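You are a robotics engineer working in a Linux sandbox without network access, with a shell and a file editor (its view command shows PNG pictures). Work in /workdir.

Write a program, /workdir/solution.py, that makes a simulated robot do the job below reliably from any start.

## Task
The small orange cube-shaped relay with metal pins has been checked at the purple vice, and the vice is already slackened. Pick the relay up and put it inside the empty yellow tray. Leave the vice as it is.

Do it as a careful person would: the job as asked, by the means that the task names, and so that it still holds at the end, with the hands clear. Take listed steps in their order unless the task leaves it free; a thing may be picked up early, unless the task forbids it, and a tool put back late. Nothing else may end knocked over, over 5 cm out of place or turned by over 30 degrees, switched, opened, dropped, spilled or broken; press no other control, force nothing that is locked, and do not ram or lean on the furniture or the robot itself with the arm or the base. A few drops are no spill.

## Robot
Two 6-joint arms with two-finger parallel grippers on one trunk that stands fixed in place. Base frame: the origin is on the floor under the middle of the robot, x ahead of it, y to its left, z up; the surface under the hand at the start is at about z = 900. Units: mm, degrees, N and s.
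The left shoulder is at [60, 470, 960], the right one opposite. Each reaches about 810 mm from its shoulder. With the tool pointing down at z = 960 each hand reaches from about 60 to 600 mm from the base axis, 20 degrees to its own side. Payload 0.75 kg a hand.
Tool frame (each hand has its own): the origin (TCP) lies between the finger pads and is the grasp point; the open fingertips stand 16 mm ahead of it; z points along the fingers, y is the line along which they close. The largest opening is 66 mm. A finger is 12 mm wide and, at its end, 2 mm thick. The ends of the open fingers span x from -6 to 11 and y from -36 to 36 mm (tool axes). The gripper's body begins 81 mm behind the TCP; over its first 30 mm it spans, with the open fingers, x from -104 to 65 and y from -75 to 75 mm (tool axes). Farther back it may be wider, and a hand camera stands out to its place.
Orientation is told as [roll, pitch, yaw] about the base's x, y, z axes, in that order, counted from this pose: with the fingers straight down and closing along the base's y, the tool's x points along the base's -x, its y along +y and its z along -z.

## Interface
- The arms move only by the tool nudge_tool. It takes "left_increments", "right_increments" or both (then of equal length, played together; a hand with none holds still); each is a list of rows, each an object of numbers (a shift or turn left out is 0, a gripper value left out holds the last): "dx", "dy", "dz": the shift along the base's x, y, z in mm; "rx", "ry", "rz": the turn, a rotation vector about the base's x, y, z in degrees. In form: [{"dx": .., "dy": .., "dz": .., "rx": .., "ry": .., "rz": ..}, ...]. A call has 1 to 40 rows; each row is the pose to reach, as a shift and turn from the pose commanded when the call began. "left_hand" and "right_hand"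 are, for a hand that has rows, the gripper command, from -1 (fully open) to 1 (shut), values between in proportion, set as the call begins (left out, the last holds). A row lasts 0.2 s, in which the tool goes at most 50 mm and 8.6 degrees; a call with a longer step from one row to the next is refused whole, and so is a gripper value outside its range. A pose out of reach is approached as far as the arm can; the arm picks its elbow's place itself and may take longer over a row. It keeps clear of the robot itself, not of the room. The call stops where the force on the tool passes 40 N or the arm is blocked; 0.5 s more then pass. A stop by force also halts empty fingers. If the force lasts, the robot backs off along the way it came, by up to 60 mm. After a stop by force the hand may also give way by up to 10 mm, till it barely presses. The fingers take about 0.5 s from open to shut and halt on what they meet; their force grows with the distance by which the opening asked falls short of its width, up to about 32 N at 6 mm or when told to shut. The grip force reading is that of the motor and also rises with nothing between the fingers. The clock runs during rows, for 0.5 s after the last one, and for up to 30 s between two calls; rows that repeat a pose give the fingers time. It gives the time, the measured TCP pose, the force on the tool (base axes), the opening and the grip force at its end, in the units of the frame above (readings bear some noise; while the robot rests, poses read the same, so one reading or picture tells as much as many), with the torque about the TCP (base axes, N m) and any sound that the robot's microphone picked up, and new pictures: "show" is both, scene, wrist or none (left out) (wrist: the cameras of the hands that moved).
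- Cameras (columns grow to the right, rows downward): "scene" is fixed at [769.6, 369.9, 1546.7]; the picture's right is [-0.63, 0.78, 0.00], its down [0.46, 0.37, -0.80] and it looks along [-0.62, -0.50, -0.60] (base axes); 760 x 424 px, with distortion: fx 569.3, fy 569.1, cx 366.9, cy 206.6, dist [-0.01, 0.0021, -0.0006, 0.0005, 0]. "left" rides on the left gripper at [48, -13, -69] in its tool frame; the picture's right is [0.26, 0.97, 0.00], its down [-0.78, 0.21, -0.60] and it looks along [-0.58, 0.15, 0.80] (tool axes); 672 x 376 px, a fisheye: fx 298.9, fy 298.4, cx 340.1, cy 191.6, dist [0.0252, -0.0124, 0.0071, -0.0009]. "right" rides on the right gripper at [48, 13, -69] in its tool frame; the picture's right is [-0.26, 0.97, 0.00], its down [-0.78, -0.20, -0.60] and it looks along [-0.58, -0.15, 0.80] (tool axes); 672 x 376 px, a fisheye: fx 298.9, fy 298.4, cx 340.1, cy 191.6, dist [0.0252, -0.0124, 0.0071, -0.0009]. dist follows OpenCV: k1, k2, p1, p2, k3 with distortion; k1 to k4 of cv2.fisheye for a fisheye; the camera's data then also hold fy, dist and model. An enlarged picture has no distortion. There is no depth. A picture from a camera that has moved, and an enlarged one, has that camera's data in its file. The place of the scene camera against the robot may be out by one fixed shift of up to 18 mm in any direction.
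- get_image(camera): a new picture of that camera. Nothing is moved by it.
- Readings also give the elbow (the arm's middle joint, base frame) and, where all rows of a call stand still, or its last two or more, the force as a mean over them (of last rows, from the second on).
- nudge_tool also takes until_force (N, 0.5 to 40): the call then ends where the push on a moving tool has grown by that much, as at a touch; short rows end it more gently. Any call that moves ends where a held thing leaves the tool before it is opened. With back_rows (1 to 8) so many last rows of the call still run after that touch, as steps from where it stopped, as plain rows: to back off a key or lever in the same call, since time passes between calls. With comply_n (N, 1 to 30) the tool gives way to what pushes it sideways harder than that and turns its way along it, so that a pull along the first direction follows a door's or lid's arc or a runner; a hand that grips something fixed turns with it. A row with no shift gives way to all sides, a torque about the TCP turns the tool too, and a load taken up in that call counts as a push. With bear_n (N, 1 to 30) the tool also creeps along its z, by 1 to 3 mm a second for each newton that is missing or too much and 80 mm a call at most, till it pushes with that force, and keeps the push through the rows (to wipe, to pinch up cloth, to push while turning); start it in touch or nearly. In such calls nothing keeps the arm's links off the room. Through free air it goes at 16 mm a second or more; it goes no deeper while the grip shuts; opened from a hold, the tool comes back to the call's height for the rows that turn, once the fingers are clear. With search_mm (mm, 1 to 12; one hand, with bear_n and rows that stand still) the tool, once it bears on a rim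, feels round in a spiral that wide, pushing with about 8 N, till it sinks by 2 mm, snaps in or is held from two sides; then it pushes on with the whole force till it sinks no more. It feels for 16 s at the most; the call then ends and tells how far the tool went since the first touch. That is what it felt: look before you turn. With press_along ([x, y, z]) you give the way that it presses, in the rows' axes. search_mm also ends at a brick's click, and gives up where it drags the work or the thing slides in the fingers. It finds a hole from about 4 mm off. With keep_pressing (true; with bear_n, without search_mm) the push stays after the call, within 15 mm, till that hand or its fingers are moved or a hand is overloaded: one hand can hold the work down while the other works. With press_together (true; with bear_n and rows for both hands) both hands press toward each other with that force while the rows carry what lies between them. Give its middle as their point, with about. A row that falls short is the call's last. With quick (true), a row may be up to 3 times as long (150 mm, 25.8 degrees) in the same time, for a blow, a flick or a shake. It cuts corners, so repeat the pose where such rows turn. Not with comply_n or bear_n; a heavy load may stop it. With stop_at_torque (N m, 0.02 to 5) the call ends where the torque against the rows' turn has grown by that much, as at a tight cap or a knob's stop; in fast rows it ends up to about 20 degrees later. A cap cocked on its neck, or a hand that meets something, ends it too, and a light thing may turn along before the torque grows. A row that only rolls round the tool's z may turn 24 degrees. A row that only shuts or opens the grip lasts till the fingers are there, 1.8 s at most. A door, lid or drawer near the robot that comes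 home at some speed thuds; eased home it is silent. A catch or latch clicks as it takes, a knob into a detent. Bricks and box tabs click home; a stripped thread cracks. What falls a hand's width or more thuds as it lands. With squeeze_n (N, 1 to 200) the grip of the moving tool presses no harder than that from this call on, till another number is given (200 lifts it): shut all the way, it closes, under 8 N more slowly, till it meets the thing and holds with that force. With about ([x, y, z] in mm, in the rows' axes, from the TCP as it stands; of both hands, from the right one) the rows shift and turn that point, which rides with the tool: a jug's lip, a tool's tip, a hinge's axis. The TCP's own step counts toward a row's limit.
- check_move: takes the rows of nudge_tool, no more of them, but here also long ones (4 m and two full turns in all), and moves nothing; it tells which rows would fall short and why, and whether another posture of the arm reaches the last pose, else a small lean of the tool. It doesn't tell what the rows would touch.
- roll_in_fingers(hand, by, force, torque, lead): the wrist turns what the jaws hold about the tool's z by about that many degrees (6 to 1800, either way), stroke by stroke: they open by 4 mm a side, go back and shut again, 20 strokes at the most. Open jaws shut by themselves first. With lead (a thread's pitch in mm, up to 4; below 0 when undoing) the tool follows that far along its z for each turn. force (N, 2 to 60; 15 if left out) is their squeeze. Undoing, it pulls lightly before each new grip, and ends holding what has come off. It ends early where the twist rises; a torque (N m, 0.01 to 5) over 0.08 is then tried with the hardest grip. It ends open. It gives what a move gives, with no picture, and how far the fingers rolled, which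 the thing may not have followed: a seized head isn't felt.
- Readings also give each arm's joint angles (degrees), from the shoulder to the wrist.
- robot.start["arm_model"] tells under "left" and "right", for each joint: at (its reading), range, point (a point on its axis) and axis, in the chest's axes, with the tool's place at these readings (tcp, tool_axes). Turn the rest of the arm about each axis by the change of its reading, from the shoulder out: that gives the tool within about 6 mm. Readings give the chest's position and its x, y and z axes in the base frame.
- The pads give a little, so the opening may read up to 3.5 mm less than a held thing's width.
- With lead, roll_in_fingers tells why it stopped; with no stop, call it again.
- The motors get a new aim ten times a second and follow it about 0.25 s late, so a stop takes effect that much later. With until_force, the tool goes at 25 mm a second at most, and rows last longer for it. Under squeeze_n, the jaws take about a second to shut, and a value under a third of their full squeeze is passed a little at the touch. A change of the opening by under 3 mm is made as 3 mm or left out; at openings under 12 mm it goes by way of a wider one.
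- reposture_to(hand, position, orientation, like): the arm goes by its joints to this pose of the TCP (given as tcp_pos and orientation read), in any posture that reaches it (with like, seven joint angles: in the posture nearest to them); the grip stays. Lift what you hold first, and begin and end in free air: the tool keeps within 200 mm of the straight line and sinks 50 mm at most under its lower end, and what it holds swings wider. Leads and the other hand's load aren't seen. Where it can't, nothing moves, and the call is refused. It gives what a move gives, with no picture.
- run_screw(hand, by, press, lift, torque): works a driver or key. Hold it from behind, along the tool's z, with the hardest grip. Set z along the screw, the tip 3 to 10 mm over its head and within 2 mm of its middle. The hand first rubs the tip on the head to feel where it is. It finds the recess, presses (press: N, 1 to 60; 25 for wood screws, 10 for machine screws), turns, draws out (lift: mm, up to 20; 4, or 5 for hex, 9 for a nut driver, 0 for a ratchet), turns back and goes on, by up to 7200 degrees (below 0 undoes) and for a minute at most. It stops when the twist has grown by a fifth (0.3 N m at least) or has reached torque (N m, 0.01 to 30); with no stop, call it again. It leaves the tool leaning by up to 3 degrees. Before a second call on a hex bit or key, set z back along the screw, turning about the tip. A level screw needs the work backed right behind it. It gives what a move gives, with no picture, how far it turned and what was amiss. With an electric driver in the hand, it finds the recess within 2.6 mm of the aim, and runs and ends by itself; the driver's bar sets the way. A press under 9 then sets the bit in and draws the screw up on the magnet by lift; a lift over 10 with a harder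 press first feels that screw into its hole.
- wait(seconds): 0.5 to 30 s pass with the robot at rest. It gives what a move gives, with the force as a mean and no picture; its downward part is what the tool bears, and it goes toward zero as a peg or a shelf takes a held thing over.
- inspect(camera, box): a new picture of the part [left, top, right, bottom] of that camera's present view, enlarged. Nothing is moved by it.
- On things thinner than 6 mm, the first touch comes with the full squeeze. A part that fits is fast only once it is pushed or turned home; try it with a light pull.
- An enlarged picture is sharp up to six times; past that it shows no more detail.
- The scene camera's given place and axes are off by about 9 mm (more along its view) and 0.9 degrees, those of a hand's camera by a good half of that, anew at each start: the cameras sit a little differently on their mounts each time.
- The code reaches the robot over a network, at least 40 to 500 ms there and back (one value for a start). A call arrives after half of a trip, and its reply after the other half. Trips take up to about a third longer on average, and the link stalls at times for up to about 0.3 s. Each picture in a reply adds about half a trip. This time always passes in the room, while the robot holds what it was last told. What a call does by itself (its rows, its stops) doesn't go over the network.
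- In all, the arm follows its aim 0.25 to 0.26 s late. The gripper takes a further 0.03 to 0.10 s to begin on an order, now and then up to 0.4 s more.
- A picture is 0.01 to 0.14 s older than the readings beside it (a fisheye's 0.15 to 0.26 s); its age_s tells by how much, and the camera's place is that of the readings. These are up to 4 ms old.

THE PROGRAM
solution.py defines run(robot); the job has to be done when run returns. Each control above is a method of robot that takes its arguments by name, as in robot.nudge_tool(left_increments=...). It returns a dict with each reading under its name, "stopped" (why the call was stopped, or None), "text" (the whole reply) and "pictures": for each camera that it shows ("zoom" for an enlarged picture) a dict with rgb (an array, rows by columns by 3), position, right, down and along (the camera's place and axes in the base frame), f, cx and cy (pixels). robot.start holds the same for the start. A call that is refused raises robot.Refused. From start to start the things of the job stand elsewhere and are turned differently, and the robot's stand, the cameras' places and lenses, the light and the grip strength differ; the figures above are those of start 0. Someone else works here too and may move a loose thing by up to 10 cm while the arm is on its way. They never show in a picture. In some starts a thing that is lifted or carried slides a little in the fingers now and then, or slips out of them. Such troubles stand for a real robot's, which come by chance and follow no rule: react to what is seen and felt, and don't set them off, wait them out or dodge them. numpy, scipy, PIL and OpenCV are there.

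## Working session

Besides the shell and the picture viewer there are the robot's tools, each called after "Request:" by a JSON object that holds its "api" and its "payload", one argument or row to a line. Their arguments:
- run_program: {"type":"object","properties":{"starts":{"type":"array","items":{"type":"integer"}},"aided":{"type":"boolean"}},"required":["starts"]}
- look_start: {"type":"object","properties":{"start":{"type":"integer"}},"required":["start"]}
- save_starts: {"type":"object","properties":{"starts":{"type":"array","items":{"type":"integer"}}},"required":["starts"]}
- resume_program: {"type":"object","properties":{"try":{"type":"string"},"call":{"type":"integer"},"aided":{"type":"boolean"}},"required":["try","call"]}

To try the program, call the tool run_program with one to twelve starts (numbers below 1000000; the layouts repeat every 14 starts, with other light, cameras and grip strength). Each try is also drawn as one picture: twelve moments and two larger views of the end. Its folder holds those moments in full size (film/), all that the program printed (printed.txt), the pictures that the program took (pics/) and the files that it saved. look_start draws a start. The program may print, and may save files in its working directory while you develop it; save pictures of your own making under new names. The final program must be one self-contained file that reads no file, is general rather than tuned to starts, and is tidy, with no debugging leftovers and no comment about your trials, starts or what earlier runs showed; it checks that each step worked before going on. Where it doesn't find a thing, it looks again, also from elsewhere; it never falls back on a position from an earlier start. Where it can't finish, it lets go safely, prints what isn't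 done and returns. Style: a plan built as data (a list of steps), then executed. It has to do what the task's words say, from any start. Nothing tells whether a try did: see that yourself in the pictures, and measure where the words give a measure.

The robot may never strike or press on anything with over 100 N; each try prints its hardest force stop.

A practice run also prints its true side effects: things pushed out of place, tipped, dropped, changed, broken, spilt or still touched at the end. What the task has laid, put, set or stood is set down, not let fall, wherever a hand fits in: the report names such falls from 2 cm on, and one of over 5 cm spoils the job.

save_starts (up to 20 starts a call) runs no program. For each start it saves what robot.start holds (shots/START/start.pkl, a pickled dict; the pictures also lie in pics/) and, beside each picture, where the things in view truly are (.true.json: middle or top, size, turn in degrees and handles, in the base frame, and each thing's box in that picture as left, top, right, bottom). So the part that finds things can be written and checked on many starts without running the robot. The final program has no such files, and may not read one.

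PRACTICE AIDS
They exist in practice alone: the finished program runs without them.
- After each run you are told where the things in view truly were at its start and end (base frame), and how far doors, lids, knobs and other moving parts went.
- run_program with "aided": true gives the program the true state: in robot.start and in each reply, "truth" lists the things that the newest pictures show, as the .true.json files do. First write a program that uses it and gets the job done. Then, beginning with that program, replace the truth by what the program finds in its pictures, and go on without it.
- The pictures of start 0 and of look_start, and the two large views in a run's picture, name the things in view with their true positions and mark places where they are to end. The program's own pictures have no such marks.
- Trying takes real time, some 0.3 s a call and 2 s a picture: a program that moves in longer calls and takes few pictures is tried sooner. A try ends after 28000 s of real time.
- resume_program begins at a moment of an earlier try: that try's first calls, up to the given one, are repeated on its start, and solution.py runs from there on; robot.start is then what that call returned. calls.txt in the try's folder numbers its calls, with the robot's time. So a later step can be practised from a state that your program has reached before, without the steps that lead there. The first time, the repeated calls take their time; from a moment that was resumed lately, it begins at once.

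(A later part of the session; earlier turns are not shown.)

Request:
{"api": "run_program", "payload": {
  "starts": [32,38,60,61,62,63,64,65,66,67,68,74]
}}

```text
start 32: the program ran to its end; ended at 118 s after 70 calls; force stops 0; side effects: none; picture: runs/010_start32/film.png
truly, at the start (base frame, mm): relay middle [482.0, 30.0, 1064.0], turned -90.0 degrees; yellow parts tray middle [595.0, -257.0, 918.0], turned -65.0 degrees; vice screw bar middle [400.0, 25.0, 952.0], turned to 720.0 degrees (shut 0.0, open 200.0); thread die middle [544.0, 515.0, 904.0], turned -90.0 degrees; drill bit middle [506.0, 630.0, 902.0], turned 6.0 degrees; drill bit middle [505.0, 636.0, 902.0], turned 6.0 degrees; vice jaw middle [511.0, 25.0, 977.0], slid to 12.0 (shut 0.0, open 80.0); drill bit middle [503.0, 643.0, 902.0], turned 6.0 degrees; drill bit middle [502.0, 650.0, 902.0], turned 6.0 degrees; tap wrench middle [587.0, 512.0, 919.0], turned -60.0 degrees; drill bit middle [501.0, 656.0, 902.0], turned 6.0 degrees; drill bit middle [500.0, 663.0, 902.0], turned 6.0 degrees; drill bit middle [499.0, 669.0, 902.0], turned 6.0 degrees; plastic offcut middle [560.0, 631.0, 902.0], turned -122.0 degrees; wide tape roll middle [601.0, 293.0, 946.0], turned -90.0 degrees; hex nut middle [611.0, 648.0, 909.0], turned 17.0 degrees
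truly, at the end (base frame, mm): relay middle [591.0, -258.0, 922.0], turned -163.0 degrees; yellow parts tray middle [595.0, -257.0, 918.0], turned -65.0 degrees; thread die middle [544.0, 515.0, 904.0], turned -90.0 degrees; drill bit middle [506.0, 630.0, 902.0], turned 6.0 degrees; drill bit middle [505.0, 636.0, 902.0], turned 6.0 degrees; drill bit middle [503.0, 643.0, 902.0], turned 6.0 degrees
truly, parts that move: vice screw bar turns from 0 (shut) to 200 (open) degrees: 720 at the start, 720 to 720 on the way, 720 at the end; vice jaw slides from 0 (shut) to 80 (open) mm: 12 at the start, 12 to 12 on the way, 12 at the end
Setback: there is no room for this grip
Done: the relay lies in the yellow tray.

start 38: the program ran to its end; ended at 81 s after 43 calls; force stops 0; side effects: none; picture: runs/010_start38/film.png
truly, at the start (base frame, mm): relay middle [332.0, 180.0, 1064.0], turned -90.0 degrees; yellow parts tray middle [427.0, -122.0, 918.0], turned 55.0 degrees; vice jaw middle [361.0, 175.0, 977.0], slid to 12.0 (shut 0.0, open 80.0); vice screw bar middle [250.0, 175.0, 952.0], turned to 720.0 degrees (shut 0.0, open 200.0); long screw middle [396.0, 307.0, 903.0], turned -32.0 degrees; bent steel pipe middle [395.0, 349.0, 909.0], turned -90.0 degrees; plastic plug middle [478.0, 299.0, 903.0], turned -90.0 degrees; steel pin middle [479.0, 333.0, 905.0], turned 7.0 degrees; wide tape roll middle [451.0, 443.0, 946.0], turned -90.0 degrees; rubber pad middle [574.0, 376.0, 908.0], turned -72.0 degrees; small pulley middle [645.0, 240.0, 910.0], turned -90.0 degrees
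truly, at the end (base frame, mm): relay middle [401.0, -97.0, 917.0], turned -127.0 degrees; yellow parts tray middle [427.0, -114.0, 918.0], turned 55.0 degrees; wide tape roll middle [451.0, 443.0, 946.0], turned -90.0 degrees; bent steel pipe middle [395.0, 349.0, 909.0], turned -90.0 degrees; vice screw bar middle [250.0, 175.0, 952.0], turned to 720.0 degrees (shut 0.0, open 200.0); vice jaw middle [361.0, 175.0, 977.0], slid to 12.0 (shut 0.0, open 80.0); steel pin middle [479.0, 333.0, 905.0], turned 7.0 degrees; thread die middle [394.0, 665.0, 904.0], turned -90.0 degrees; tap wrench middle [437.0, 662.0, 919.0], turned -60.0 degrees; tin can middle [549.0, 576.0, 967.0], turned -90.0 degrees; rubber pad middle [574.0, 376.0, 908.0], turned -72.0 degrees
truly, parts that move: vice jaw slides from 0 (shut) to 80 (open) mm: 12 at the start, 12 to 12 on the way, 12 at the end; vice screw bar turns from 0 (shut) to 200 (open) degrees: 720 at the start, 720 to 720 on the way, 720 at the end
Setback: the relay is not seen in the tray
Done: the relay lies in the yellow tray.

start 60: the program ran to its end; ended at 114 s after 64 calls; force stops 0; side effects: none; picture: runs/010_start60/film.png
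truly, at the start (base frame, mm): relay middle [482.0, 30.0, 1064.0], turned -90.0 degrees; yellow parts tray middle [595.0, -257.0, 918.0], turned -65.0 degrees; vice screw bar middle [400.0, 25.0, 952.0], turned to 720.0 degrees (shut 0.0, open 200.0); thread die middle [544.0, 515.0, 904.0], turned -90.0 degrees; drill bit middle [506.0, 630.0, 902.0], turned 6.0 degrees; drill bit middle [505.0, 636.0, 902.0], turned 6.0 degrees; drill bit middle [503.0, 643.0, 902.0], turned 6.0 degrees; drill bit middle [502.0, 650.0, 902.0], turned 6.0 degrees; tap wrench middle [587.0, 512.0, 919.0], turned -60.0 degrees; drill bit middle [501.0, 656.0, 902.0], turned 6.0 degrees; drill bit middle [500.0, 663.0, 902.0], turned 6.0 degrees; drill bit middle [499.0, 669.0, 902.0], turned 6.0 degrees; vice jaw middle [511.0, 25.0, 977.0], slid to 12.0 (shut 0.0, open 80.0); plastic offcut middle [560.0, 631.0, 902.0], turned -122.0 degrees; wide tape roll middle [601.0, 293.0, 946.0], turned -90.0 degrees; bent steel pipe middle [545.0, 199.0, 909.0], turned -90.0 degrees
truly, at the end (base frame, mm): relay middle [594.0, -255.0, 922.0], turned -162.0 degrees; yellow parts tray middle [595.0, -257.0, 918.0], turned -65.0 degrees; thread die middle [544.0, 515.0, 904.0], turned -90.0 degrees; drill bit middle [506.0, 630.0, 902.0], turned 6.0 degrees; drill bit middle [505.0, 636.0, 902.0], turned 6.0 degrees; drill bit middle [503.0, 643.0, 902.0], turned 6.0 degrees; drill bit middle [502.0, 650.0, 902.0], turned 6.0 degrees
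truly, parts that move: vice screw bar turns from 0 (shut) to 200 (open) degrees: 720 at the start, 720 to 720 on the way, 720 at the end; vice jaw slides from 0 (shut) to 80 (open) mm: 12 at the start, 12 to 12 on the way, 12 at the end
Setback: there is no room for this grip
Done: the relay lies in the yellow tray.

start 61: the program ran to its end; ended at 74 s after 44 calls; force stops 0; side effects: none; picture: runs/010_start61/film.png
truly, at the start (base frame, mm): relay middle [382.0, 630.0, 1064.0], turned -90.0 degrees; yellow parts tray middle [477.0, 342.0, 918.0], turned -82.0 degrees; vice screw bar middle [300.0, 625.0, 952.0], turned to 720.0 degrees (shut 0.0, open 200.0); vice jaw middle [411.0, 625.0, 977.0], slid to 12.0 (shut 0.0, open 80.0)
truly, at the end (base frame, mm): relay middle [464.0, 327.0, 917.0], turned -73.0 degrees; yellow parts tray middle [477.0, 338.0, 918.0], turned -82.0 degrees; vice screw bar middle [300.0, 625.0, 952.0], turned to 720.0 degrees (shut 0.0, open 200.0); vice jaw middle [411.0, 625.0, 977.0], slid to 12.0 (shut 0.0, open 80.0)
truly, parts that move: vice screw bar turns from 0 (shut) to 200 (open) degrees: 720 at the start, 720 to 720 on the way, 720 at the end; vice jaw slides from 0 (shut) to 80 (open) mm: 12 at the start, 12 to 12 on the way, 12 at the end
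Done: the relay lies in the yellow tray.

start 62: the program ran to its end; ended at 101 s after 51 calls; force stops 0; side effects: none; picture: runs/010_start62/film.png
truly, at the start (base frame, mm): relay middle [232.0, 80.0, 1064.0], turned -90.0 degrees; yellow parts tray middle [352.0, -130.0, 918.0], turned -172.0 degrees; tin can middle [449.0, 476.0, 967.0], turned -90.0 degrees; wide tape roll middle [351.0, 343.0, 946.0], turned -90.0 degrees; tap wrench middle [337.0, 562.0, 919.0], turned -60.0 degrees; welding rod stub middle [459.0, 477.0, 942.0], turned -85.0 degrees; thread die middle [294.0, 565.0, 904.0], turned -90.0 degrees; steel shim middle [436.0, 580.0, 901.0], turned -66.0 degrees; vice jaw middle [261.0, 75.0, 977.0], slid to 12.0 (shut 0.0, open 80.0); white filler rod middle [480.0, 550.0, 904.0], turned 13.0 degrees; plastic offcut middle [310.0, 681.0, 902.0], turned -122.0 degrees; bent steel pipe middle [295.0, 249.0, 909.0], turned -90.0 degrees; drill bit middle [256.0, 680.0, 902.0], turned 6.0 degrees; drill bit middle [254.0, 686.0, 902.0], turned 6.0 degrees; hex nut middle [361.0, 698.0, 909.0], turned 17.0 degrees; drill bit middle [253.0, 693.0, 902.0], turned 6.0 degrees
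truly, at the end (base frame, mm): relay middle [348.0, -124.0, 922.0], turned -128.0 degrees; yellow parts tray middle [352.0, -130.0, 918.0], turned -172.0 degrees; wide tape roll middle [351.0, 343.0, 946.0], turned -90.0 degrees; tap wrench middle [337.0, 562.0, 919.0], turned -60.0 degrees; tin can middle [449.0, 476.0, 967.0], turned -90.0 degrees; thread die middle [294.0, 565.0, 904.0], turned -90.0 degrees; bent steel pipe middle [295.0, 249.0, 909.0], turned -90.0 degrees; steel shim middle [436.0, 580.0, 901.0], turned -66.0 degrees; drill bit middle [256.0, 680.0, 902.0], turned 6.0 degrees; drill bit middle [254.0, 686.0, 902.0], turned 6.0 degrees; plastic offcut middle [310.0, 681.0, 902.0], turned -122.0 degrees; drill bit middle [253.0, 693.0, 902.0], turned 6.0 degrees; drill bit middle [252.0, 700.0, 902.0], turned 6.0 degrees; drill bit middle [251.0, 706.0, 902.0], turned 6.0 degrees; drill bit middle [250.0, 713.0, 902.0], turned 6.0 degrees; drill bit middle [248.0, 719.0, 902.0], turned 6.0 degrees
truly, parts that move: vice jaw slides from 0 (shut) to 80 (open) mm: 12 at the start, 12 to 12 on the way, 12 at the end; vice screw bar turns from 0 (shut) to 200 (open) degrees: 720 at the start, 720 to 720 on the way, 720 at the end
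Done: the relay lies in the yellow tray.

start 63: the program ran to its end; ended at 91 s after 47 calls; force stops 0; side effects: none; picture: runs/010_start63/film.png
truly, at the start (base frame, mm): relay middle [482.0, 130.0, 1064.0], turned -90.0 degrees; yellow parts tray middle [556.0, -90.0, 918.0], turned 20.0 degrees; drill bit middle [506.0, 730.0, 902.0], turned 6.0 degrees; drill bit middle [504.0, 736.0, 902.0], turned 6.0 degrees; drill bit middle [503.0, 743.0, 902.0], turned 6.0 degrees; drill bit middle [502.0, 750.0, 902.0], turned 6.0 degrees; drill bit middle [501.0, 756.0, 902.0], turned 6.0 degrees; drill bit middle [500.0, 763.0, 902.0], turned 6.0 degrees; drill bit middle [498.0, 769.0, 902.0], turned 6.0 degrees; thread die middle [544.0, 615.0, 904.0], turned -90.0 degrees; plastic offcut middle [560.0, 731.0, 902.0], turned -122.0 degrees; tap wrench middle [587.0, 612.0, 919.0], turned -60.0 degrees; hex nut middle [611.0, 748.0, 909.0], turned 17.0 degrees
truly, at the end (base frame, mm): relay middle [552.0, -113.0, 922.0], turned -144.0 degrees; yellow parts tray middle [556.0, -90.0, 918.0], turned 20.0 degrees; vice screw bar middle [400.0, 125.0, 952.0], turned to 720.0 degrees (shut 0.0, open 200.0); wide tape roll middle [601.0, 393.0, 946.0], turned -90.0 degrees; bent steel pipe middle [545.0, 299.0, 909.0], turned -90.0 degrees
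truly, parts that move: vice screw bar turns from 0 (shut) to 200 (open) degrees: 720 at the start, 720 to 720 on the way, 720 at the end; vice jaw slides from 0 (shut) to 80 (open) mm: 12 at the start, 12 to 12 on the way, 12 at the end
Done: the relay lies in the yellow tray.

start 64: the program ran to its end; ended at 106 s after 56 calls; force stops 0; side effects: none; picture: runs/010_start64/film.png
truly, at the start (base frame, mm): relay middle [382.0, 130.0, 1064.0], turned -90.0 degrees; yellow parts tray middle [444.0, -93.0, 918.0], turned 91.0 degrees; vice screw bar middle [300.0, 125.0, 952.0], turned to 720.0 degrees (shut 0.0, open 200.0); vice jaw middle [411.0, 125.0, 977.0], slid to 12.0 (shut 0.0, open 80.0); long screw middle [445.0, 257.0, 903.0], turned -32.0 degrees; bent steel pipe middle [445.0, 299.0, 909.0], turned -90.0 degrees; steel pin middle [529.0, 283.0, 905.0], turned 7.0 degrees; wide tape roll middle [501.0, 393.0, 946.0], turned -90.0 degrees
truly, at the end (base frame, mm): relay middle [446.0, -90.0, 922.0], turned -140.0 degrees; yellow parts tray middle [444.0, -93.0, 918.0], turned 92.0 degrees; long screw middle [445.0, 257.0, 903.0], turned -32.0 degrees; vice screw bar middle [300.0, 125.0, 952.0], turned to 720.0 degrees (shut 0.0, open 200.0); vice jaw middle [411.0, 125.0, 977.0], slid to 12.0 (shut 0.0, open 80.0)
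truly, parts that move: vice screw bar turns from 0 (shut) to 200 (open) degrees: 720 at the start, 720 to 720 on the way, 720 at the end; vice jaw slides from 0 (shut) to 80 (open) mm: 12 at the start, 12 to 12 on the way, 12 at the end
Done: the relay lies in the yellow tray.

start 65: the program ran to its end; ended at 67 s after 35 calls; force stops 0; side effects: none; picture: runs/010_start65/film.png
truly, at the start (base frame, mm): relay middle [432.0, 580.0, 1064.0], turned -90.0 degrees; yellow parts tray middle [514.0, 390.0, 918.0], turned 19.0 degrees; vice screw bar middle [350.0, 575.0, 952.0], turned to 720.0 degrees (shut 0.0, open 200.0); vice jaw middle [461.0, 575.0, 977.0], slid to 12.0 (shut 0.0, open 80.0); long screw middle [495.0, 707.0, 903.0], turned -32.0 degrees
truly, at the end (base frame, mm): relay middle [502.0, 381.0, 917.0], turned -78.0 degrees; yellow parts tray middle [514.0, 390.0, 918.0], turned 19.0 degrees; vice screw bar middle [350.0, 575.0, 952.0], turned to 720.0 degrees (shut 0.0, open 200.0); vice jaw middle [461.0, 575.0, 977.0], slid to 12.0 (shut 0.0, open 80.0)
truly, parts that move: vice screw bar turns from 0 (shut) to 200 (open) degrees: 720 at the start, 720 to 720 on the way, 720 at the end; vice jaw slides from 0 (shut) to 80 (open) mm: 12 at the start, 12 to 12 on the way, 12 at the end
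Done: the relay lies in the yellow tray.

start 66: the program ran to its end; ended at 56 s after 35 calls; force stops 0; side effects: none; picture: runs/010_start66/film.png
truly, at the start (base frame, mm): relay middle [332.0, 180.0, 1064.0], turned -90.0 degrees; yellow parts tray middle [427.0, -122.0, 918.0], turned 55.0 degrees; vice jaw middle [361.0, 175.0, 977.0], slid to 12.0 (shut 0.0, open 80.0); vice screw bar middle [250.0, 175.0, 952.0], turned to 720.0 degrees (shut 0.0, open 200.0); long screw middle [395.0, 307.0, 903.0], turned -32.0 degrees; bent steel pipe middle [395.0, 349.0, 909.0], turned -90.0 degrees; plastic plug middle [478.0, 299.0, 903.0], turned -90.0 degrees; steel pin middle [479.0, 333.0, 905.0], turned 7.0 degrees; wide tape roll middle [451.0, 443.0, 946.0], turned -90.0 degrees; rubber pad middle [574.0, 376.0, 908.0], turned -72.0 degrees; small pulley middle [645.0, 240.0, 910.0], turned -90.0 degrees
truly, at the end (base frame, mm): relay middle [393.0, -95.0, 917.0], turned -129.0 degrees; yellow parts tray middle [427.0, -122.0, 918.0], turned 55.0 degrees; wide tape roll middle [451.0, 443.0, 946.0], turned -90.0 degrees; bent steel pipe middle [395.0, 349.0, 909.0], turned -90.0 degrees; vice screw bar middle [250.0, 175.0, 952.0], turned to 720.0 degrees (shut 0.0, open 200.0); vice jaw middle [361.0, 175.0, 977.0], slid to 12.0 (shut 0.0, open 80.0); steel pin middle [479.0, 333.0, 905.0], turned 7.0 degrees; thread die middle [394.0, 665.0, 904.0], turned -90.0 degrees; tap wrench middle [437.0, 662.0, 919.0], turned -60.0 degrees; tin can middle [549.0, 576.0, 967.0], turned -90.0 degrees; rubber pad middle [574.0, 376.0, 908.0], turned -72.0 degrees
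truly, parts that move: vice jaw slides from 0 (shut) to 80 (open) mm: 12 at the start, 12 to 12 on the way, 12 at the end; vice screw bar turns from 0 (shut) to 200 (open) degrees: 720 at the start, 720 to 720 on the way, 720 at the end
Done: the relay lies in the yellow tray.

start 67: the program ran to its end; ended at 108 s after 54 calls; force stops 0; side effects: none; picture: runs/010_start67/film.png
truly, at the start (base frame, mm): relay middle [332.0, 180.0, 1064.0], turned -90.0 degrees; yellow parts tray middle [452.0, -132.0, 918.0], turned -45.0 degrees; vice jaw middle [361.0, 175.0, 977.0], slid to 12.0 (shut 0.0, open 80.0); vice screw bar middle [250.0, 175.0, 952.0], turned to 720.0 degrees (shut 0.0, open 200.0); bent steel pipe middle [395.0, 349.0, 909.0], turned -90.0 degrees; plastic plug middle [478.0, 299.0, 903.0], turned -90.0 degrees; steel pin middle [479.0, 333.0, 905.0], turned 7.0 degrees; wide tape roll middle [451.0, 443.0, 946.0], turned -90.0 degrees
truly, at the end (base frame, mm): relay middle [453.0, -131.0, 922.0], turned -141.0 degrees; yellow parts tray middle [452.0, -132.0, 918.0], turned -45.0 degrees; wide tape roll middle [451.0, 443.0, 946.0], turned -90.0 degrees; bent steel pipe middle [395.0, 349.0, 909.0], turned -90.0 degrees; vice screw bar middle [250.0, 175.0, 952.0], turned to 720.0 degrees (shut 0.0, open 200.0); vice jaw middle [361.0, 175.0, 977.0], slid to 12.0 (shut 0.0, open 80.0); steel pin middle [479.0, 333.0, 905.0], turned 7.0 degrees; thread die middle [394.0, 665.0, 904.0], turned -90.0 degrees; tap wrench middle [437.0, 662.0, 919.0], turned -60.0 degrees; plastic plug middle [478.0, 299.0, 903.0], turned -90.0 degrees; tin can middle [549.0, 576.0, 967.0], turned -90.0 degrees; rubber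 pad middle [574.0, 376.0, 908.0], turned -72.0 degrees
truly, parts that move: vice jaw slides from 0 (shut) to 80 (open) mm: 12 at the start, 12 to 12 on the way, 12 at the end; vice screw bar turns from 0 (shut) to 200 (open) degrees: 720 at the start, 720 to 720 on the way, 720 at the end
Done: the relay lies in the yellow tray.

start 68: the program ran to its end; ended at 155 s after 99 calls; force stops 0; side effects: none; picture: runs/010_start68/film.png
truly, at the start (base frame, mm): relay middle [482.0, 130.0, 1064.0], turned -90.0 degrees; yellow parts tray middle [592.0, -157.0, 918.0], turned 130.0 degrees; vice screw bar middle [400.0, 125.0, 952.0], turned to 720.0 degrees (shut 0.0, open 200.0); vice jaw middle [511.0, 125.0, 977.0], slid to 12.0 (shut 0.0, open 80.0); wide tape roll middle [601.0, 393.0, 946.0], turned -90.0 degrees; thread die middle [544.0, 615.0, 904.0], turned -90.0 degrees; bent steel pipe middle [545.0, 299.0, 909.0], turned -90.0 degrees; tap wrench middle [587.0, 612.0, 919.0], turned -60.0 degrees; long screw middle [545.0, 257.0, 903.0], turned -32.0 degrees
truly, at the end (base frame, mm): relay middle [580.0, -163.0, 922.0], turned -149.0 degrees; yellow parts tray middle [592.0, -157.0, 918.0], turned 130.0 degrees; vice screw bar middle [400.0, 125.0, 952.0], turned to 720.0 degrees (shut 0.0, open 200.0); wide tape roll middle [601.0, 393.0, 946.0], turned -90.0 degrees; bent steel pipe middle [545.0, 299.0, 909.0], turned -90.0 degrees
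truly, parts that move: vice screw bar turns from 0 (shut) to 200 (open) degrees: 720 at the start, 720 to 720 on the way, 720 at the end; vice jaw slides from 0 (shut) to 80 (open) mm: 12 at the start, 12 to 12 on the way, 12 at the end
Setback: the relay has moved
Setback: the relay has moved
Done: the relay lies in the yellow tray.

start 74: the program ran to its end; ended at 139 s after 94 calls; force stops 0; side effects: none; picture: runs/010_start74/film.png
truly, at the start (base frame, mm): relay middle [482.0, 30.0, 1064.0], turned -90.0 degrees; yellow parts tray middle [595.0, -257.0, 918.0], turned -65.0 degrees; vice screw bar middle [400.0, 25.0, 952.0], turned to 720.0 degrees (shut 0.0, open 200.0); thread die middle [544.0, 515.0, 904.0], turned -90.0 degrees; drill bit middle [506.0, 630.0, 902.0], turned 6.0 degrees; drill bit middle [505.0, 636.0, 902.0], turned 6.0 degrees; drill bit middle [503.0, 643.0, 902.0], turned 6.0 degrees; drill bit middle [502.0, 650.0, 902.0], turned 6.0 degrees; tap wrench middle [587.0, 512.0, 919.0], turned -60.0 degrees; drill bit middle [501.0, 656.0, 902.0], turned 6.0 degrees; drill bit middle [500.0, 663.0, 902.0], turned 6.0 degrees; drill bit middle [499.0, 669.0, 902.0], turned 6.0 degrees; vice jaw middle [511.0, 25.0, 977.0], slid to 12.0 (shut 0.0, open 80.0); plastic offcut middle [560.0, 631.0, 902.0], turned -122.0 degrees; wide tape roll middle [601.0, 293.0, 946.0], turned -90.0 degrees; bent steel pipe middle [545.0, 199.0, 909.0], turned -90.0 degrees
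truly, at the end (base frame, mm): relay middle [589.0, -257.0, 922.0], turned -163.0 degrees; yellow parts tray middle [595.0, -257.0, 918.0], turned -65.0 degrees; thread die middle [544.0, 515.0, 904.0], turned -90.0 degrees; drill bit middle [506.0, 630.0, 902.0], turned 6.0 degrees; drill bit middle [505.0, 636.0, 902.0], turned 6.0 degrees; drill bit middle [503.0, 643.0, 902.0], turned 6.0 degrees
truly, parts that move: vice screw bar turns from 0 (shut) to 200 (open) degrees: 720 at the start, 720 to 720 on the way, 720 at the end; vice jaw slides from 0 (shut) to 80 (open) mm: 12 at the start, 12 to 12 on the way, 12 at the end
Setback: there is no room for this grip
Setback: the relay has moved
Done: the relay lies in the yellow tray.
```

```bash
cd /workdir && for r in 010_start68 010_start74; do echo == $r; sed -n '1,/^take the relay over/p' runs/$r/dev.txt | cut -c1-150; done
```

```text
== 010_start68
      relay[2] [478.7, 107.1, 1070.5] rot [-1.1, -0.3, 0.8] score 0.60
      tray[4] [586.3, -189.2, 918.0] rot [-0.0, 0.0, 40.9] score 0.70
move the free hand aside
    t=6.3 r n=16 [253.8, -444.1, 1185.0] [0.8, 0.5, -0.1] F=[10, 2, 9] gap=66.0,66.0   
close in on the relay
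    t=10.6 l n=18 [387.9, 102.4, 1138.6] [0.8, -34.9, 0.5] F=[-9, 17, -9] gap=66.0,66.0   
      offset [ 2.5 -2.   5. ]
      relay[9] [487.7, 131.5, 1073.7] rot [-1.6, -4.1, 2.8] score 0.66
    t=14.9 l n=9 [452.3, 127.0, 1111.6] [-2.0, -39.0, 3.7] F=[0, 2, 0] gap=66.0,66.0   
      offset [ 2.5 -2.   4.5]
      relay[13] [486.8, 127.9, 1072.3] rot [-1.6, -3.9, 2.5] score 0.63
    t=18.8 l n=6 [482.6, 130.2, 1084.5] [-2.4, -39.1, 4.1] F=[-4, 4, 2] gap=66.0,66.0   
      relay[17] [486.4, 126.8, 1070.5] rot [-1.8, -4.2, 1.9] score 0.64
    t=21.0 l n=3 [483.6, 127.4, 1079.0] [-2.5, -39.3, 3.3] F=[-5, 7, -1] gap=66.0,66.0   
      relay[21] [486.0, 126.6, 1070.6] rot [-1.6, -4.4, 2.3] score 0.65
grip the relay
    t=24.2 l n=4 [483.4, 127.1, 1078.1] [-2.6, -39.1, 3.3] F=[-8, 8, 0] gap=27.1,66.0 {'left_hand': 1.0}  
      pad in relay [1.  0.5 0.5] pins [-1. -0. -0.]
lift the relay
    t=26.4 l n=8 [484.3, 127.3, 1115.7] [-2.2, -38.9, 3.1] F=[-13, 16, -11] gap=27.1,66.0   
      relay[26] [488.3, 127.0, 1107.7] rot [-1.0, -2.7, 2.0] score 0.63
      pad in relay [-0.9  0.3 -0.3] z [ 0.59 -0.01 -0.81]
hold the relay out to the other hand
    t=33.4 l n=25 [553.1, 5.1, 1145.3] [59.5, -51.2, -133.8] F=[-23, 13, -7] gap=27.1,66.0   
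      relay[30] [557.9, -3.5, 1137.8] rot [3.6, -48.7, -85.7] score 0.65
      pad in relay [0.2 0.3 4.2] z [ 0.58  0.01 -0.81]
close in with the other hand
    t=39.1 r n=19 [492.1, -102.8, 1150.9] [67.4, -38.7, -8.2] F=[-10, -7, -2] gap=27.1,66.0   
      offset [-2.    3.75 -5.5 ]
      relay[34] [574.8, 2.4, 1146.6] rot [6.9, -49.7, -86.3] score 0.55
    t=43.4 r n=9 [555.0, -46.7, 1155.0] [69.4, -41.3, -8.8] F=[-21, -13, -8] gap=27.1,66.0   
      offset [-2.    3.75 -5.5 ]
      relay[38] [572.2, 2.1, 1146.1] rot [4.7, -48.9, -85.6] score 0.54
    t=46.6 r n=3 [552.6, -46.7, 1153.0] [68.0, -39.5, -7.7] F=[-14, -8, -7] gap=27.1,66.0   
      relay[42] [572.1, 2.2, 1145.8] rot [4.5, -50.1, -87.6] score 0.54
    t=49.2 r n=3 [553.4, -43.2, 1143.2] [66.8, -39.4, -8.5] F=[24, 12, 4] gap=27.1,66.0   
      relay[46] [572.5, 1.9, 1145.5] rot [4.8, -49.3, -85.8] score 0.54
    t=51.8 r n=4 [549.6, -45.5, 1152.3] [67.5, -39.5, -7.9] F=[-1, 2, -8] gap=27.1,66.0   
      relay[50] [572.4, 2.0, 1145.2] rot [4.5, -50.2, -87.7] score 0.54
    t=54.9 r n=6 [563.3, -13.6, 1174.3] [70.1, -42.3, -10.9] F=[-23, -16, -8] gap=27.1,66.0   
      relay[54] [572.0, 3.1, 1143.9] rot [3.7, -48.8, -86.5] score 0.54
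Setback: the relay has moved
    t=57.3 r n=4 [563.7, -13.4, 1174.3] [70.1, -42.4, -11.0] F=[-18, -13, -7] gap=27.1,66.0 {'right_hand': -1.0}  
    t=59.5 r n=8 [539.4, -77.2, 1178.7] [69.1, -41.3, -10.3] F=[21, 13, 4] gap=27.1,66.0   
move the free hand aside
    t=64.3 r n=21 [245.8, -446.9, 1205.1] [1.4, -1.2, 1.5] F=[10, 2, 10] gap=27.1,66.0   
hold the relay out to the other hand
    t=65.8 l n=4 [533.1, 5.6, 1131.7] [58.5, -51.2, -133.1] F=[22, -14, 4] gap=27.1,66.0   
      relay[61] [538.1, -2.7, 1124.2] rot [3.8, -48.6, -85.5] score 0.59
      pad in relay [0.4 0.2 4.1] z [ 0.58 -0.   -0.82]
close in with the other hand
    t=71.5 r n=19 [470.5, -102.4, 1135.7] [67.0, -38.5, -7.6] F=[-12, -8, -3] gap=27.1,66.0   
      relay[65] [553.5, 2.1, 1132.9] rot [6.6, -49.3, -86.3] score 0.55
    t=75.0 r n=9 [533.9, -47.7, 1142.8] [69.6, -40.8, -9.0] F=[-18, -12, -6] gap=27.1,66.0   
      relay[69] [550.6, 2.2, 1133.3] rot [4.7, -49.6, -87.4] score 0.54
    t=77.4 r n=3 [531.1, -42.6, 1136.8] [68.2, -40.0, -8.9] F=[16, 7, 4] gap=27.1,66.0   
      relay[73] [550.5, 2.4, 1133.7] rot [4.2, -48.6, -85.9] score 0.53
    t=79.6 r n=3 [529.3, -44.8, 1133.7] [66.7, -38.3, -7.7] F=[-2, 0, -8] gap=27.1,66.0   
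      relay[77] [550.3, 2.6, 1134.6] rot [4.3, -49.5, -85.8] score 0.53
    t=82.5 r n=4 [529.3, -45.5, 1143.9] [67.2, -39.2, -7.4] F=[1, 3, -9] gap=27.1,66.0   
      relay[81] [549.9, 3.3, 1135.2] rot [8.1, -48.5, -84.6] score 0.54
    t=85.5 r n=6 [542.3, -13.0, 1162.7] [72.4, -42.8, -8.7] F=[-20, -15, -5] gap=27.1,66.0   
      relay[85] [548.8, 3.6, 1135.2] rot [6.1, -49.5, -86.7] score 0.56
Setback: the relay has moved
    t=88.1 r n=4 [542.4, -12.6, 1163.3] [72.5, -42.9, -8.8] F=[-17, -11, -6] gap=27.1,66.0 {'right_hand': -1.0}  
    t=90.3 r n=8 [521.9, -79.2, 1165.8] [71.6, -41.8, -8.2] F=[20, 13, 3] gap=27.1,66.0   
move the free hand aside
    t=95.3 r n=21 [246.6, -447.2, 1201.1] [1.6, -0.3, 1.4] F=[4, 2, -2] gap=27.1,66.0   
hold the relay out to the other hand
    t=96.7 l n=4 [521.8, -27.5, 1169.8] [63.3, -50.7, -136.4] F=[-11, 11, -3] gap=27.1,66.0   
      relay[92] [527.5, -35.6, 1161.3] rot [4.6, -51.2, -85.7] score 0.60
      pad in relay [1.4 0.4 5.2] z [ 0.58  0.02 -0.81]
close in with the other hand
    t=102.2 r n=19 [459.0, -135.3, 1173.4] [66.3, -40.8, -7.6] F=[-12, -8, -5] gap=27.1,66.0   
      relay[96] [543.4, -31.0, 1168.9] rot [7.8, -52.6, -86.7] score 0.55
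    t=105.8 r n=9 [521.1, -79.1, 1179.7] [69.1, -44.1, -9.3] F=[-15, -10, -5] gap=27.1,66.0   
      relay[100] [540.5, -32.2, 1167.5] rot [4.3, -53.3, -86.9] score 0.56
    t=108.7 r n=6 [538.8, -41.5, 1170.3] [65.8, -43.2, -8.5] F=[-20, -12, -10] gap=27.1,66.0   
      relay[104] [539.9, -32.2, 1166.7] rot [5.3, -52.3, -86.8] score 0.56
take the relay over
== 010_start74
      relay[2] [476.3, 28.2, 1071.5] rot [-1.8, 2.0, 1.2] score 0.67
      tray[4] [577.4, -260.5, 918.0] rot [-0.0, 0.0, 25.1] score 0.71
move the free hand aside
    t=5.2 r n=11 [253.4, -442.4, 1182.4] [0.3, 0.3, 0.0] F=[11, 2, 11] gap=66.0,66.0   
close in on the relay
    t=10.0 l n=21 [370.4, 26.7, 1119.3] [1.7, -45.0, 0.0] F=[-9, 23, -11] gap=66.0,66.0   
      offset [ 5.25 -1.5   1.  ]
      relay[9] [487.6, 12.4, 1088.0] rot [2.9, -9.0, -3.2] score 0.69
    t=14.1 l n=9 [441.1, 13.1, 1117.3] [5.2, -53.5, -7.5] F=[-11, 21, -8] gap=66.0,66.0   
      offset [ 5.  -1.5  1. ]
      relay[13] [485.5, 14.1, 1081.5] rot [3.9, -8.7, -3.6] score 0.68
    t=17.0 l n=3 [442.3, 13.8, 1116.3] [5.9, -53.9, -7.9] F=[3, -8, 9] gap=66.0,66.0   
      relay[17] [485.1, 14.4, 1081.5] rot [3.9, -8.8, -3.5] score 0.69
    t=18.9 l n=3 [441.7, 13.8, 1111.5] [6.6, -53.5, -8.5] F=[-3, 7, -1] gap=66.0,66.0   
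      relay[21] [485.0, 13.5, 1081.5] rot [3.8, -8.9, -3.9] score 0.69
    t=21.6 l n=6 [477.6, 13.4, 1083.4] [8.3, -53.1, -10.1] F=[-16, 25, -9] gap=66.0,66.0   
      relay[25] [482.4, 13.2, 1076.7] rot [4.4, -10.0, -3.4] score 0.69
grip the relay
    t=24.3 l n=4 [477.9, 13.1, 1083.8] [8.1, -53.2, -10.0] F=[-10, 18, 0] gap=26.8,66.0 {'left_hand': 1.0}  
      pad in relay [ 0.3  0.5 -1.4] pins [-1. -0. -0.]
lift the relay
    t=26.5 l n=8 [478.0, 12.8, 1124.4] [8.0, -53.3, -9.9] F=[-16, 30, -15] gap=26.8,66.0   
      relay[30] [483.5, 13.3, 1118.1] rot [4.2, -8.3, -1.8] score 0.67
      pad in relay [-0.2 -0.2 -1.5] z [ 0.71 -0.02 -0.7 ]
hold the relay out to the other hand
    t=32.6 l n=23 [547.4, 7.4, 1147.3] [63.7, -54.3, -139.9] F=[-22, 13, -7] gap=26.8,66.0   
      relay[34] [551.4, 0.6, 1143.9] rot [7.0, -43.1, -83.4] score 0.73
      pad in relay [ 0.4 -0.  -1.5] z [ 0.72 -0.02 -0.69]
close in with the other hand
    t=38.1 r n=20 [495.5, -103.7, 1149.2] [72.5, -35.8, -7.3] F=[-14, -9, -4] gap=26.8,66.0   
      offset [ 0.25  3.25 -6.5 ]
      relay[38] [560.7, 21.1, 1170.8] rot [2.9, -46.9, -78.6] score 0.52
Setback: there is no room for this grip
move the free hand aside
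    t=44.4 r n=20 [254.0, -440.8, 1180.9] [0.8, 0.8, 0.8] F=[5, 3, -3] gap=26.8,66.0   
hold the relay out to the other hand
    t=46.0 l n=5 [500.4, 1.5, 1130.6] [62.7, -54.0, -139.9] F=[21, -14, 4] gap=26.8,66.0   
      relay[43] [504.5, -4.6, 1126.7] rot [7.0, -42.9, -84.4] score 0.73
      pad in relay [ 0.5 -0.  -1.6] z [ 0.72 -0.02 -0.69]
close in with the other hand
    t=51.4 r n=20 [443.8, -111.5, 1136.1] [72.9, -35.7, -8.6] F=[-13, -7, -3] gap=26.8,66.0   
      offset [ 0.   2.5 -5. ]
      relay[47] [519.3, 18.0, 1153.8] rot [0.8, -46.1, -80.3] score 0.51
    t=55.9 r n=11 [504.7, -28.7, 1169.6] [64.9, -35.1, -1.6] F=[-20, -13, -10] gap=26.8,66.0   
      relay[51] [520.5, 14.2, 1148.7] rot [5.0, -44.6, -77.4] score 0.52
    t=58.3 r n=4 [506.0, -34.8, 1169.5] [67.8, -36.0, 1.0] F=[2, 3, 5] gap=26.8,66.0   
      relay[55] [519.5, 14.0, 1150.0] rot [6.9, -44.8, -79.5] score 0.51
    t=60.4 r n=3 [510.9, -35.7, 1141.6] [68.4, -35.5, -0.7] F=[20, 11, 5] gap=26.8,66.0   
      relay[59] [517.8, 14.5, 1150.3] rot [0.6, -45.7, -79.6] score 0.51
Setback: the relay has moved
    t=62.8 r n=4 [510.7, -35.8, 1141.5] [68.4, -35.5, -0.7] F=[15, 8, 3] gap=26.8,66.0 {'right_hand': -1.0}  
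    t=65.0 r n=8 [495.8, -108.3, 1166.3] [68.6, -35.4, -1.0] F=[17, 10, 3] gap=26.8,66.0   
move the free hand aside
    t=69.3 r n=19 [247.0, -445.7, 1200.1] [1.3, -0.4, 1.7] F=[8, 3, 5] gap=26.8,66.0   
hold the relay out to the other hand
    t=70.7 l n=4 [489.3, -29.3, 1161.7] [67.1, -53.5, -143.5] F=[-17, 16, -7] gap=26.8,66.0   
      relay[66] [494.1, -36.0, 1158.6] rot [6.9, -45.9, -84.1] score 0.73
      pad in relay [ 0.4  0.  -1.5] z [ 0.72 -0.01 -0.69]
close in with the other hand
    t=76.5 r n=20 [430.9, -139.9, 1167.0] [70.6, -37.9, -7.2] F=[-12, -7, -6] gap=26.8,66.0   
      relay[70] [508.5, -13.7, 1184.3] rot [0.7, -48.3, -80.6] score 0.52
    t=80.3 r n=11 [493.8, -61.0, 1201.7] [63.5, -36.6, -1.7] F=[-20, -12, -10] gap=26.8,66.0   
      relay[74] [510.3, -18.5, 1179.4] rot [4.1, -47.3, -78.3] score 0.51
    t=82.5 r n=3 [493.9, -67.4, 1201.9] [65.8, -37.5, 0.7] F=[2, 3, 6] gap=26.8,66.0   
      relay[78] [509.9, -18.2, 1179.7] rot [4.9, -47.5, -77.5] score 0.51
    t=84.8 r n=3 [496.4, -69.1, 1194.0] [65.5, -37.8, 1.6] F=[0, 2, 6] gap=26.8,66.0   
      relay[82] [508.7, -19.3, 1179.6] rot [2.8, -47.3, -78.5] score 0.51
    t=87.5 r n=6 [508.2, -31.3, 1176.4] [63.9, -35.8, 1.6] F=[-20, -14, -9] gap=26.8,66.0   
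      relay[86] [508.8, -19.9, 1179.2] rot [2.7, -48.2, -80.5] score 0.49
    t=89.7 r n=3 [513.0, -25.8, 1175.3] [64.0, -36.5, -1.1] F=[5, 2, 1] gap=26.8,66.0   
      relay[90] [509.1, -20.5, 1178.7] rot [3.0, -48.9, -80.2] score 0.49
    t=91.7 r n=3 [511.8, -27.3, 1171.6] [63.6, -37.2, -0.7] F=[18, 12, 5] gap=26.8,66.0   
      relay[94] [509.0, -20.5, 1178.4] rot [2.0, -49.1, -80.9] score 0.49
    t=93.6 r n=3 [509.2, -29.6, 1178.6] [63.1, -37.7, -1.0] F=[11, 6, -2] gap=26.8,66.0   
      relay[98] [510.3, -19.8, 1178.4] rot [6.3, -48.5, -79.4] score 0.49
take the relay over
```

```bash
cd /workdir && for r in 010_start38; do echo == $r; cat runs/$r/dev.txt | cut -c1-170; done;  for r in 010_start32 010_start60; do echo == $r; sed -n '1,/^Setback/p' runs/$r/dev.txt | cut -c1-150 | tail -22; done
```

```text
== 010_start38
      relay[2] [330.7, 181.7, 1084.1] rot [0.9, 1.9, 0.7] score 0.64
      tray[4] [411.5, -106.6, 918.0] rot [0.0, -0.0, 145.0] score 0.69
move the free hand aside
    t=7.9 r n=16 [252.9, -443.4, 1183.5] [0.7, 0.5, 0.0] F=[10, 3, 9] gap=65.9,65.9   
close in on the relay
    t=10.7 l n=9 [235.7, 201.2, 1146.2] [0.9, -29.8, -0.1] F=[3, -12, 8] gap=65.9,65.9   
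      offset [  0.25  -2.25 -11.  ]
      relay[9] [338.3, 175.5, 1073.4] rot [-0.0, -3.4, 0.0] score 0.64
    t=16.2 l n=9 [304.4, 179.9, 1122.2] [-1.2, -33.4, 0.4] F=[-7, 9, -5] gap=65.9,65.9   
      offset [  0.25  -2.25 -11.  ]
      relay[13] [338.8, 174.8, 1070.1] rot [-0.4, -3.7, -0.8] score 0.63
    t=21.4 l n=7 [335.9, 172.5, 1084.8] [-1.3, -34.0, 0.0] F=[0, -2, 6] gap=65.9,65.9   
      relay[17] [338.6, 175.1, 1067.7] rot [0.1, -5.0, -1.1] score 0.62
    t=24.9 l n=3 [336.8, 177.2, 1074.0] [0.8, -34.9, -1.2] F=[2, -4, 6] gap=65.9,65.9   
      relay[21] [336.8, 174.3, 1067.9] rot [-0.0, -4.3, -1.2] score 0.63
    t=28.3 l n=3 [334.1, 175.1, 1073.6] [0.6, -34.2, -1.6] F=[-4, 7, -6] gap=65.9,65.9   
      relay[25] [337.2, 174.5, 1067.5] rot [-0.2, -4.6, -1.4] score 0.63
grip the relay
    t=32.2 l n=4 [334.0, 175.1, 1074.5] [0.5, -34.1, -1.5] F=[-3, 7, 0] gap=26.9,65.9 {'left_hand': 1.0}  
      pad in relay [-0.6  0.6 -3.8] pins [-1. -0. -0.]
lift the relay
    t=34.7 l n=8 [334.7, 174.5, 1115.4] [0.3, -34.3, -1.2] F=[-5, 10, -9] gap=26.9,65.9   
      relay[30] [339.4, 174.5, 1109.1] rot [-0.5, -5.4, -1.0] score 0.57
      pad in relay [-1.9 -0.2 -3.2] z [ 0.48  0.01 -0.88]
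look at the tray
    t=40.4 l n=15 [346.4, 24.6, 1123.5] [-0.8, -24.5, -58.2] F=[-12, 17, -12] gap=26.9,65.9   
      relay[34] [349.4, 22.0, 1116.5] rot [1.2, 6.5, -59.4] score 0.58
      pad in relay [-2.1 -0.2 -3.3] z [ 0.51  0.03 -0.86]
      tray[35] [440.3, -126.8, 918.0] rot [-0.0, -0.0, 145.0] score 0.75
bring the relay over the tray
    t=46.7 l n=10 [405.4, -99.5, 981.2] [0.2, -34.7, -37.8] F=[-12, 26, -4] gap=26.9,65.9   
      relay[39] [410.2, -102.4, 974.9] rot [-2.7, -3.5, -38.9] score 0.61
      pad in relay [-2.3 -0.3 -3.1] z [ 0.51  0.04 -0.86]
      tray[40] [433.9, -131.6, 918.0] rot [-0.0, -0.0, 143.9] score 0.76
set the relay down
    t=52.3 l n=6 [399.0, -108.7, 948.9] [-0.2, -35.4, -37.9] F=[3, -4, 5] gap=26.9,65.9   
    t=55.4 l n=11 [399.3, -110.5, 927.2] [0.1, -36.1, -38.5] F=[5, -9, 7] gap=26.9,65.9 {'bear_n': 3, 'press_along': [0, 0, -1]}  
    t=58.5 l n=11 [399.2, -110.4, 927.2] [0.2, -36.1, -38.5] F=[4, -7, 7] gap=26.9,65.9 {'bear_n': 3, 'press_along': [0, 0, -1]}  
let go
    t=60.8 l n=4 [398.8, -111.1, 927.3] [0.0, -36.2, -38.7] F=[-5, 10, -2] gap=45.8,65.9 {'left_hand': -0.39393939393939403}  
    t=64.3 l n=13 [390.3, -92.8, 994.5] [1.2, -32.9, -38.6] F=[1, -1, -9] gap=45.8,65.9   
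see that the relay lies in the tray
    t=67.2 l n=10 [355.1, 19.7, 1137.9] [-1.6, -30.5, -57.4] F=[4, -8, -2] gap=45.8,65.9   
      relay[49] None score 0.48
      relay[51] None score 0.46
      relay[53] None score 0.23
Setback: the relay is not seen in the tray
      relay[56] [395.6, -92.0, 927.2] rot [-0.0, 1.7, -36.1] score 0.59
      tray[58] [411.7, -98.1, 918.0] rot [0.0, -0.0, 145.3] score 0.68
clear the left hand away
    t=81.2 l n=20 [248.4, 446.8, 1199.2] [0.2, -1.5, 0.0] F=[3, -2, -4] gap=45.8,65.9   
clear the right hand away
Done: the relay lies in the yellow tray.
== 010_start32
    t=18.4 l n=3 [445.3, 12.2, 1102.5] [8.3, -52.4, -9.9] F=[9, -22, 9] gap=66.0,66.0   
      relay[17] [484.8, 13.9, 1081.2] rot [4.7, -8.6, -4.7] score 0.69
    t=21.6 l n=6 [475.0, 16.3, 1098.5] [7.4, -53.4, -10.2] F=[-10, 14, -5] gap=66.0,66.0   
      relay[21] [482.1, 14.8, 1077.7] rot [5.2, -8.2, -4.3] score 0.64
    t=24.1 l n=4 [478.2, 13.8, 1085.7] [8.6, -53.0, -11.1] F=[-9, 16, -6] gap=66.0,66.0   
      relay[25] [480.9, 13.7, 1077.6] rot [4.9, -9.1, -2.9] score 0.64
grip the relay
    t=26.9 l n=4 [478.6, 13.9, 1085.3] [8.8, -53.1, -11.1] F=[0, -2, 4] gap=26.9,66.0 {'left_hand': 1.0}  
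      pad in relay [2.8 0.5 0.3] pins [-1. -0. -0.]
lift the relay
    t=29.1 l n=8 [479.2, 13.9, 1123.7] [8.6, -52.9, -11.0] F=[-16, 29, -15] gap=26.9,66.0   
      relay[30] [483.7, 14.9, 1116.1] rot [4.7, -6.4, -1.9] score 0.62
      pad in relay [ 0.9 -0.8  0.6] z [ 0.73 -0.03 -0.68]
hold the relay out to the other hand
    t=35.6 l n=23 [514.2, 48.1, 1147.2] [64.0, -54.4, -140.1] F=[-18, 10, -6] gap=26.9,66.0   
      relay[34] [518.1, 41.2, 1142.8] rot [7.6, -43.5, -82.1] score 0.66
      pad in relay [ 1.  -0.6  0.7] z [ 0.73 -0.03 -0.68]
close in with the other hand
    t=41.3 r n=20 [464.3, -66.3, 1147.6] [72.2, -36.2, -5.6] F=[-13, -10, -4] gap=26.9,66.0   
      offset [-5.5 -5.5 -3. ]
      relay[38] [533.1, 63.7, 1171.1] rot [4.8, -46.8, -78.1] score 0.55
Setback: there is no room for this grip
== 010_start60
    t=18.4 l n=3 [439.4, 11.8, 1114.6] [7.2, -58.6, -10.8] F=[3, -5, 8] gap=65.9,65.9   
      relay[17] [483.8, 11.3, 1081.3] rot [4.1, -8.1, -5.3] score 0.70
    t=20.9 l n=3 [437.0, 13.1, 1108.5] [8.9, -57.7, -12.2] F=[2, -1, 4] gap=65.9,65.9   
      relay[21] [484.0, 11.0, 1081.3] rot [3.6, -8.6, -5.7] score 0.69
    t=24.1 l n=6 [474.5, 12.8, 1084.0] [9.5, -57.3, -13.6] F=[-13, 22, -7] gap=65.9,65.9   
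      relay[25] [480.2, 10.9, 1077.3] rot [6.0, -11.9, -4.5] score 0.67
grip the relay
    t=27.1 l n=4 [474.9, 12.2, 1084.4] [9.5, -57.4, -13.8] F=[-9, 16, 0] gap=27.2,65.9 {'left_hand': 1.0}  
      pad in relay [ 0.7  1.9 -1.8] pins [-1. -0. -0.]
lift the relay
    t=29.3 l n=8 [476.4, 10.1, 1124.3] [9.3, -57.7, -13.7] F=[-14, 27, -12] gap=27.2,65.9   
      relay[30] [482.6, 10.2, 1117.8] rot [4.4, -9.1, -3.9] score 0.67
      pad in relay [ 0.3  0.  -1.6] z [ 0.76 -0.03 -0.65]
hold the relay out to the other hand
    t=35.5 l n=22 [546.0, 8.3, 1147.9] [66.3, -55.6, -143.3] F=[-21, 10, -7] gap=27.2,65.9   
      relay[34] [550.7, 1.7, 1143.9] rot [6.0, -43.6, -81.8] score 0.69
      pad in relay [ 0.1 -0.2 -1.1] z [ 0.75 -0.04 -0.66]
close in with the other hand
    t=41.3 r n=20 [496.2, -103.5, 1153.8] [70.7, -35.3, -4.8] F=[-13, -7, -3] gap=27.2,65.9   
      offset [-1.5  -0.75  6.  ]
      relay[38] [562.9, 25.4, 1173.1] rot [2.9, -44.5, -80.7] score 0.53
Setback: there is no room for this grip
```

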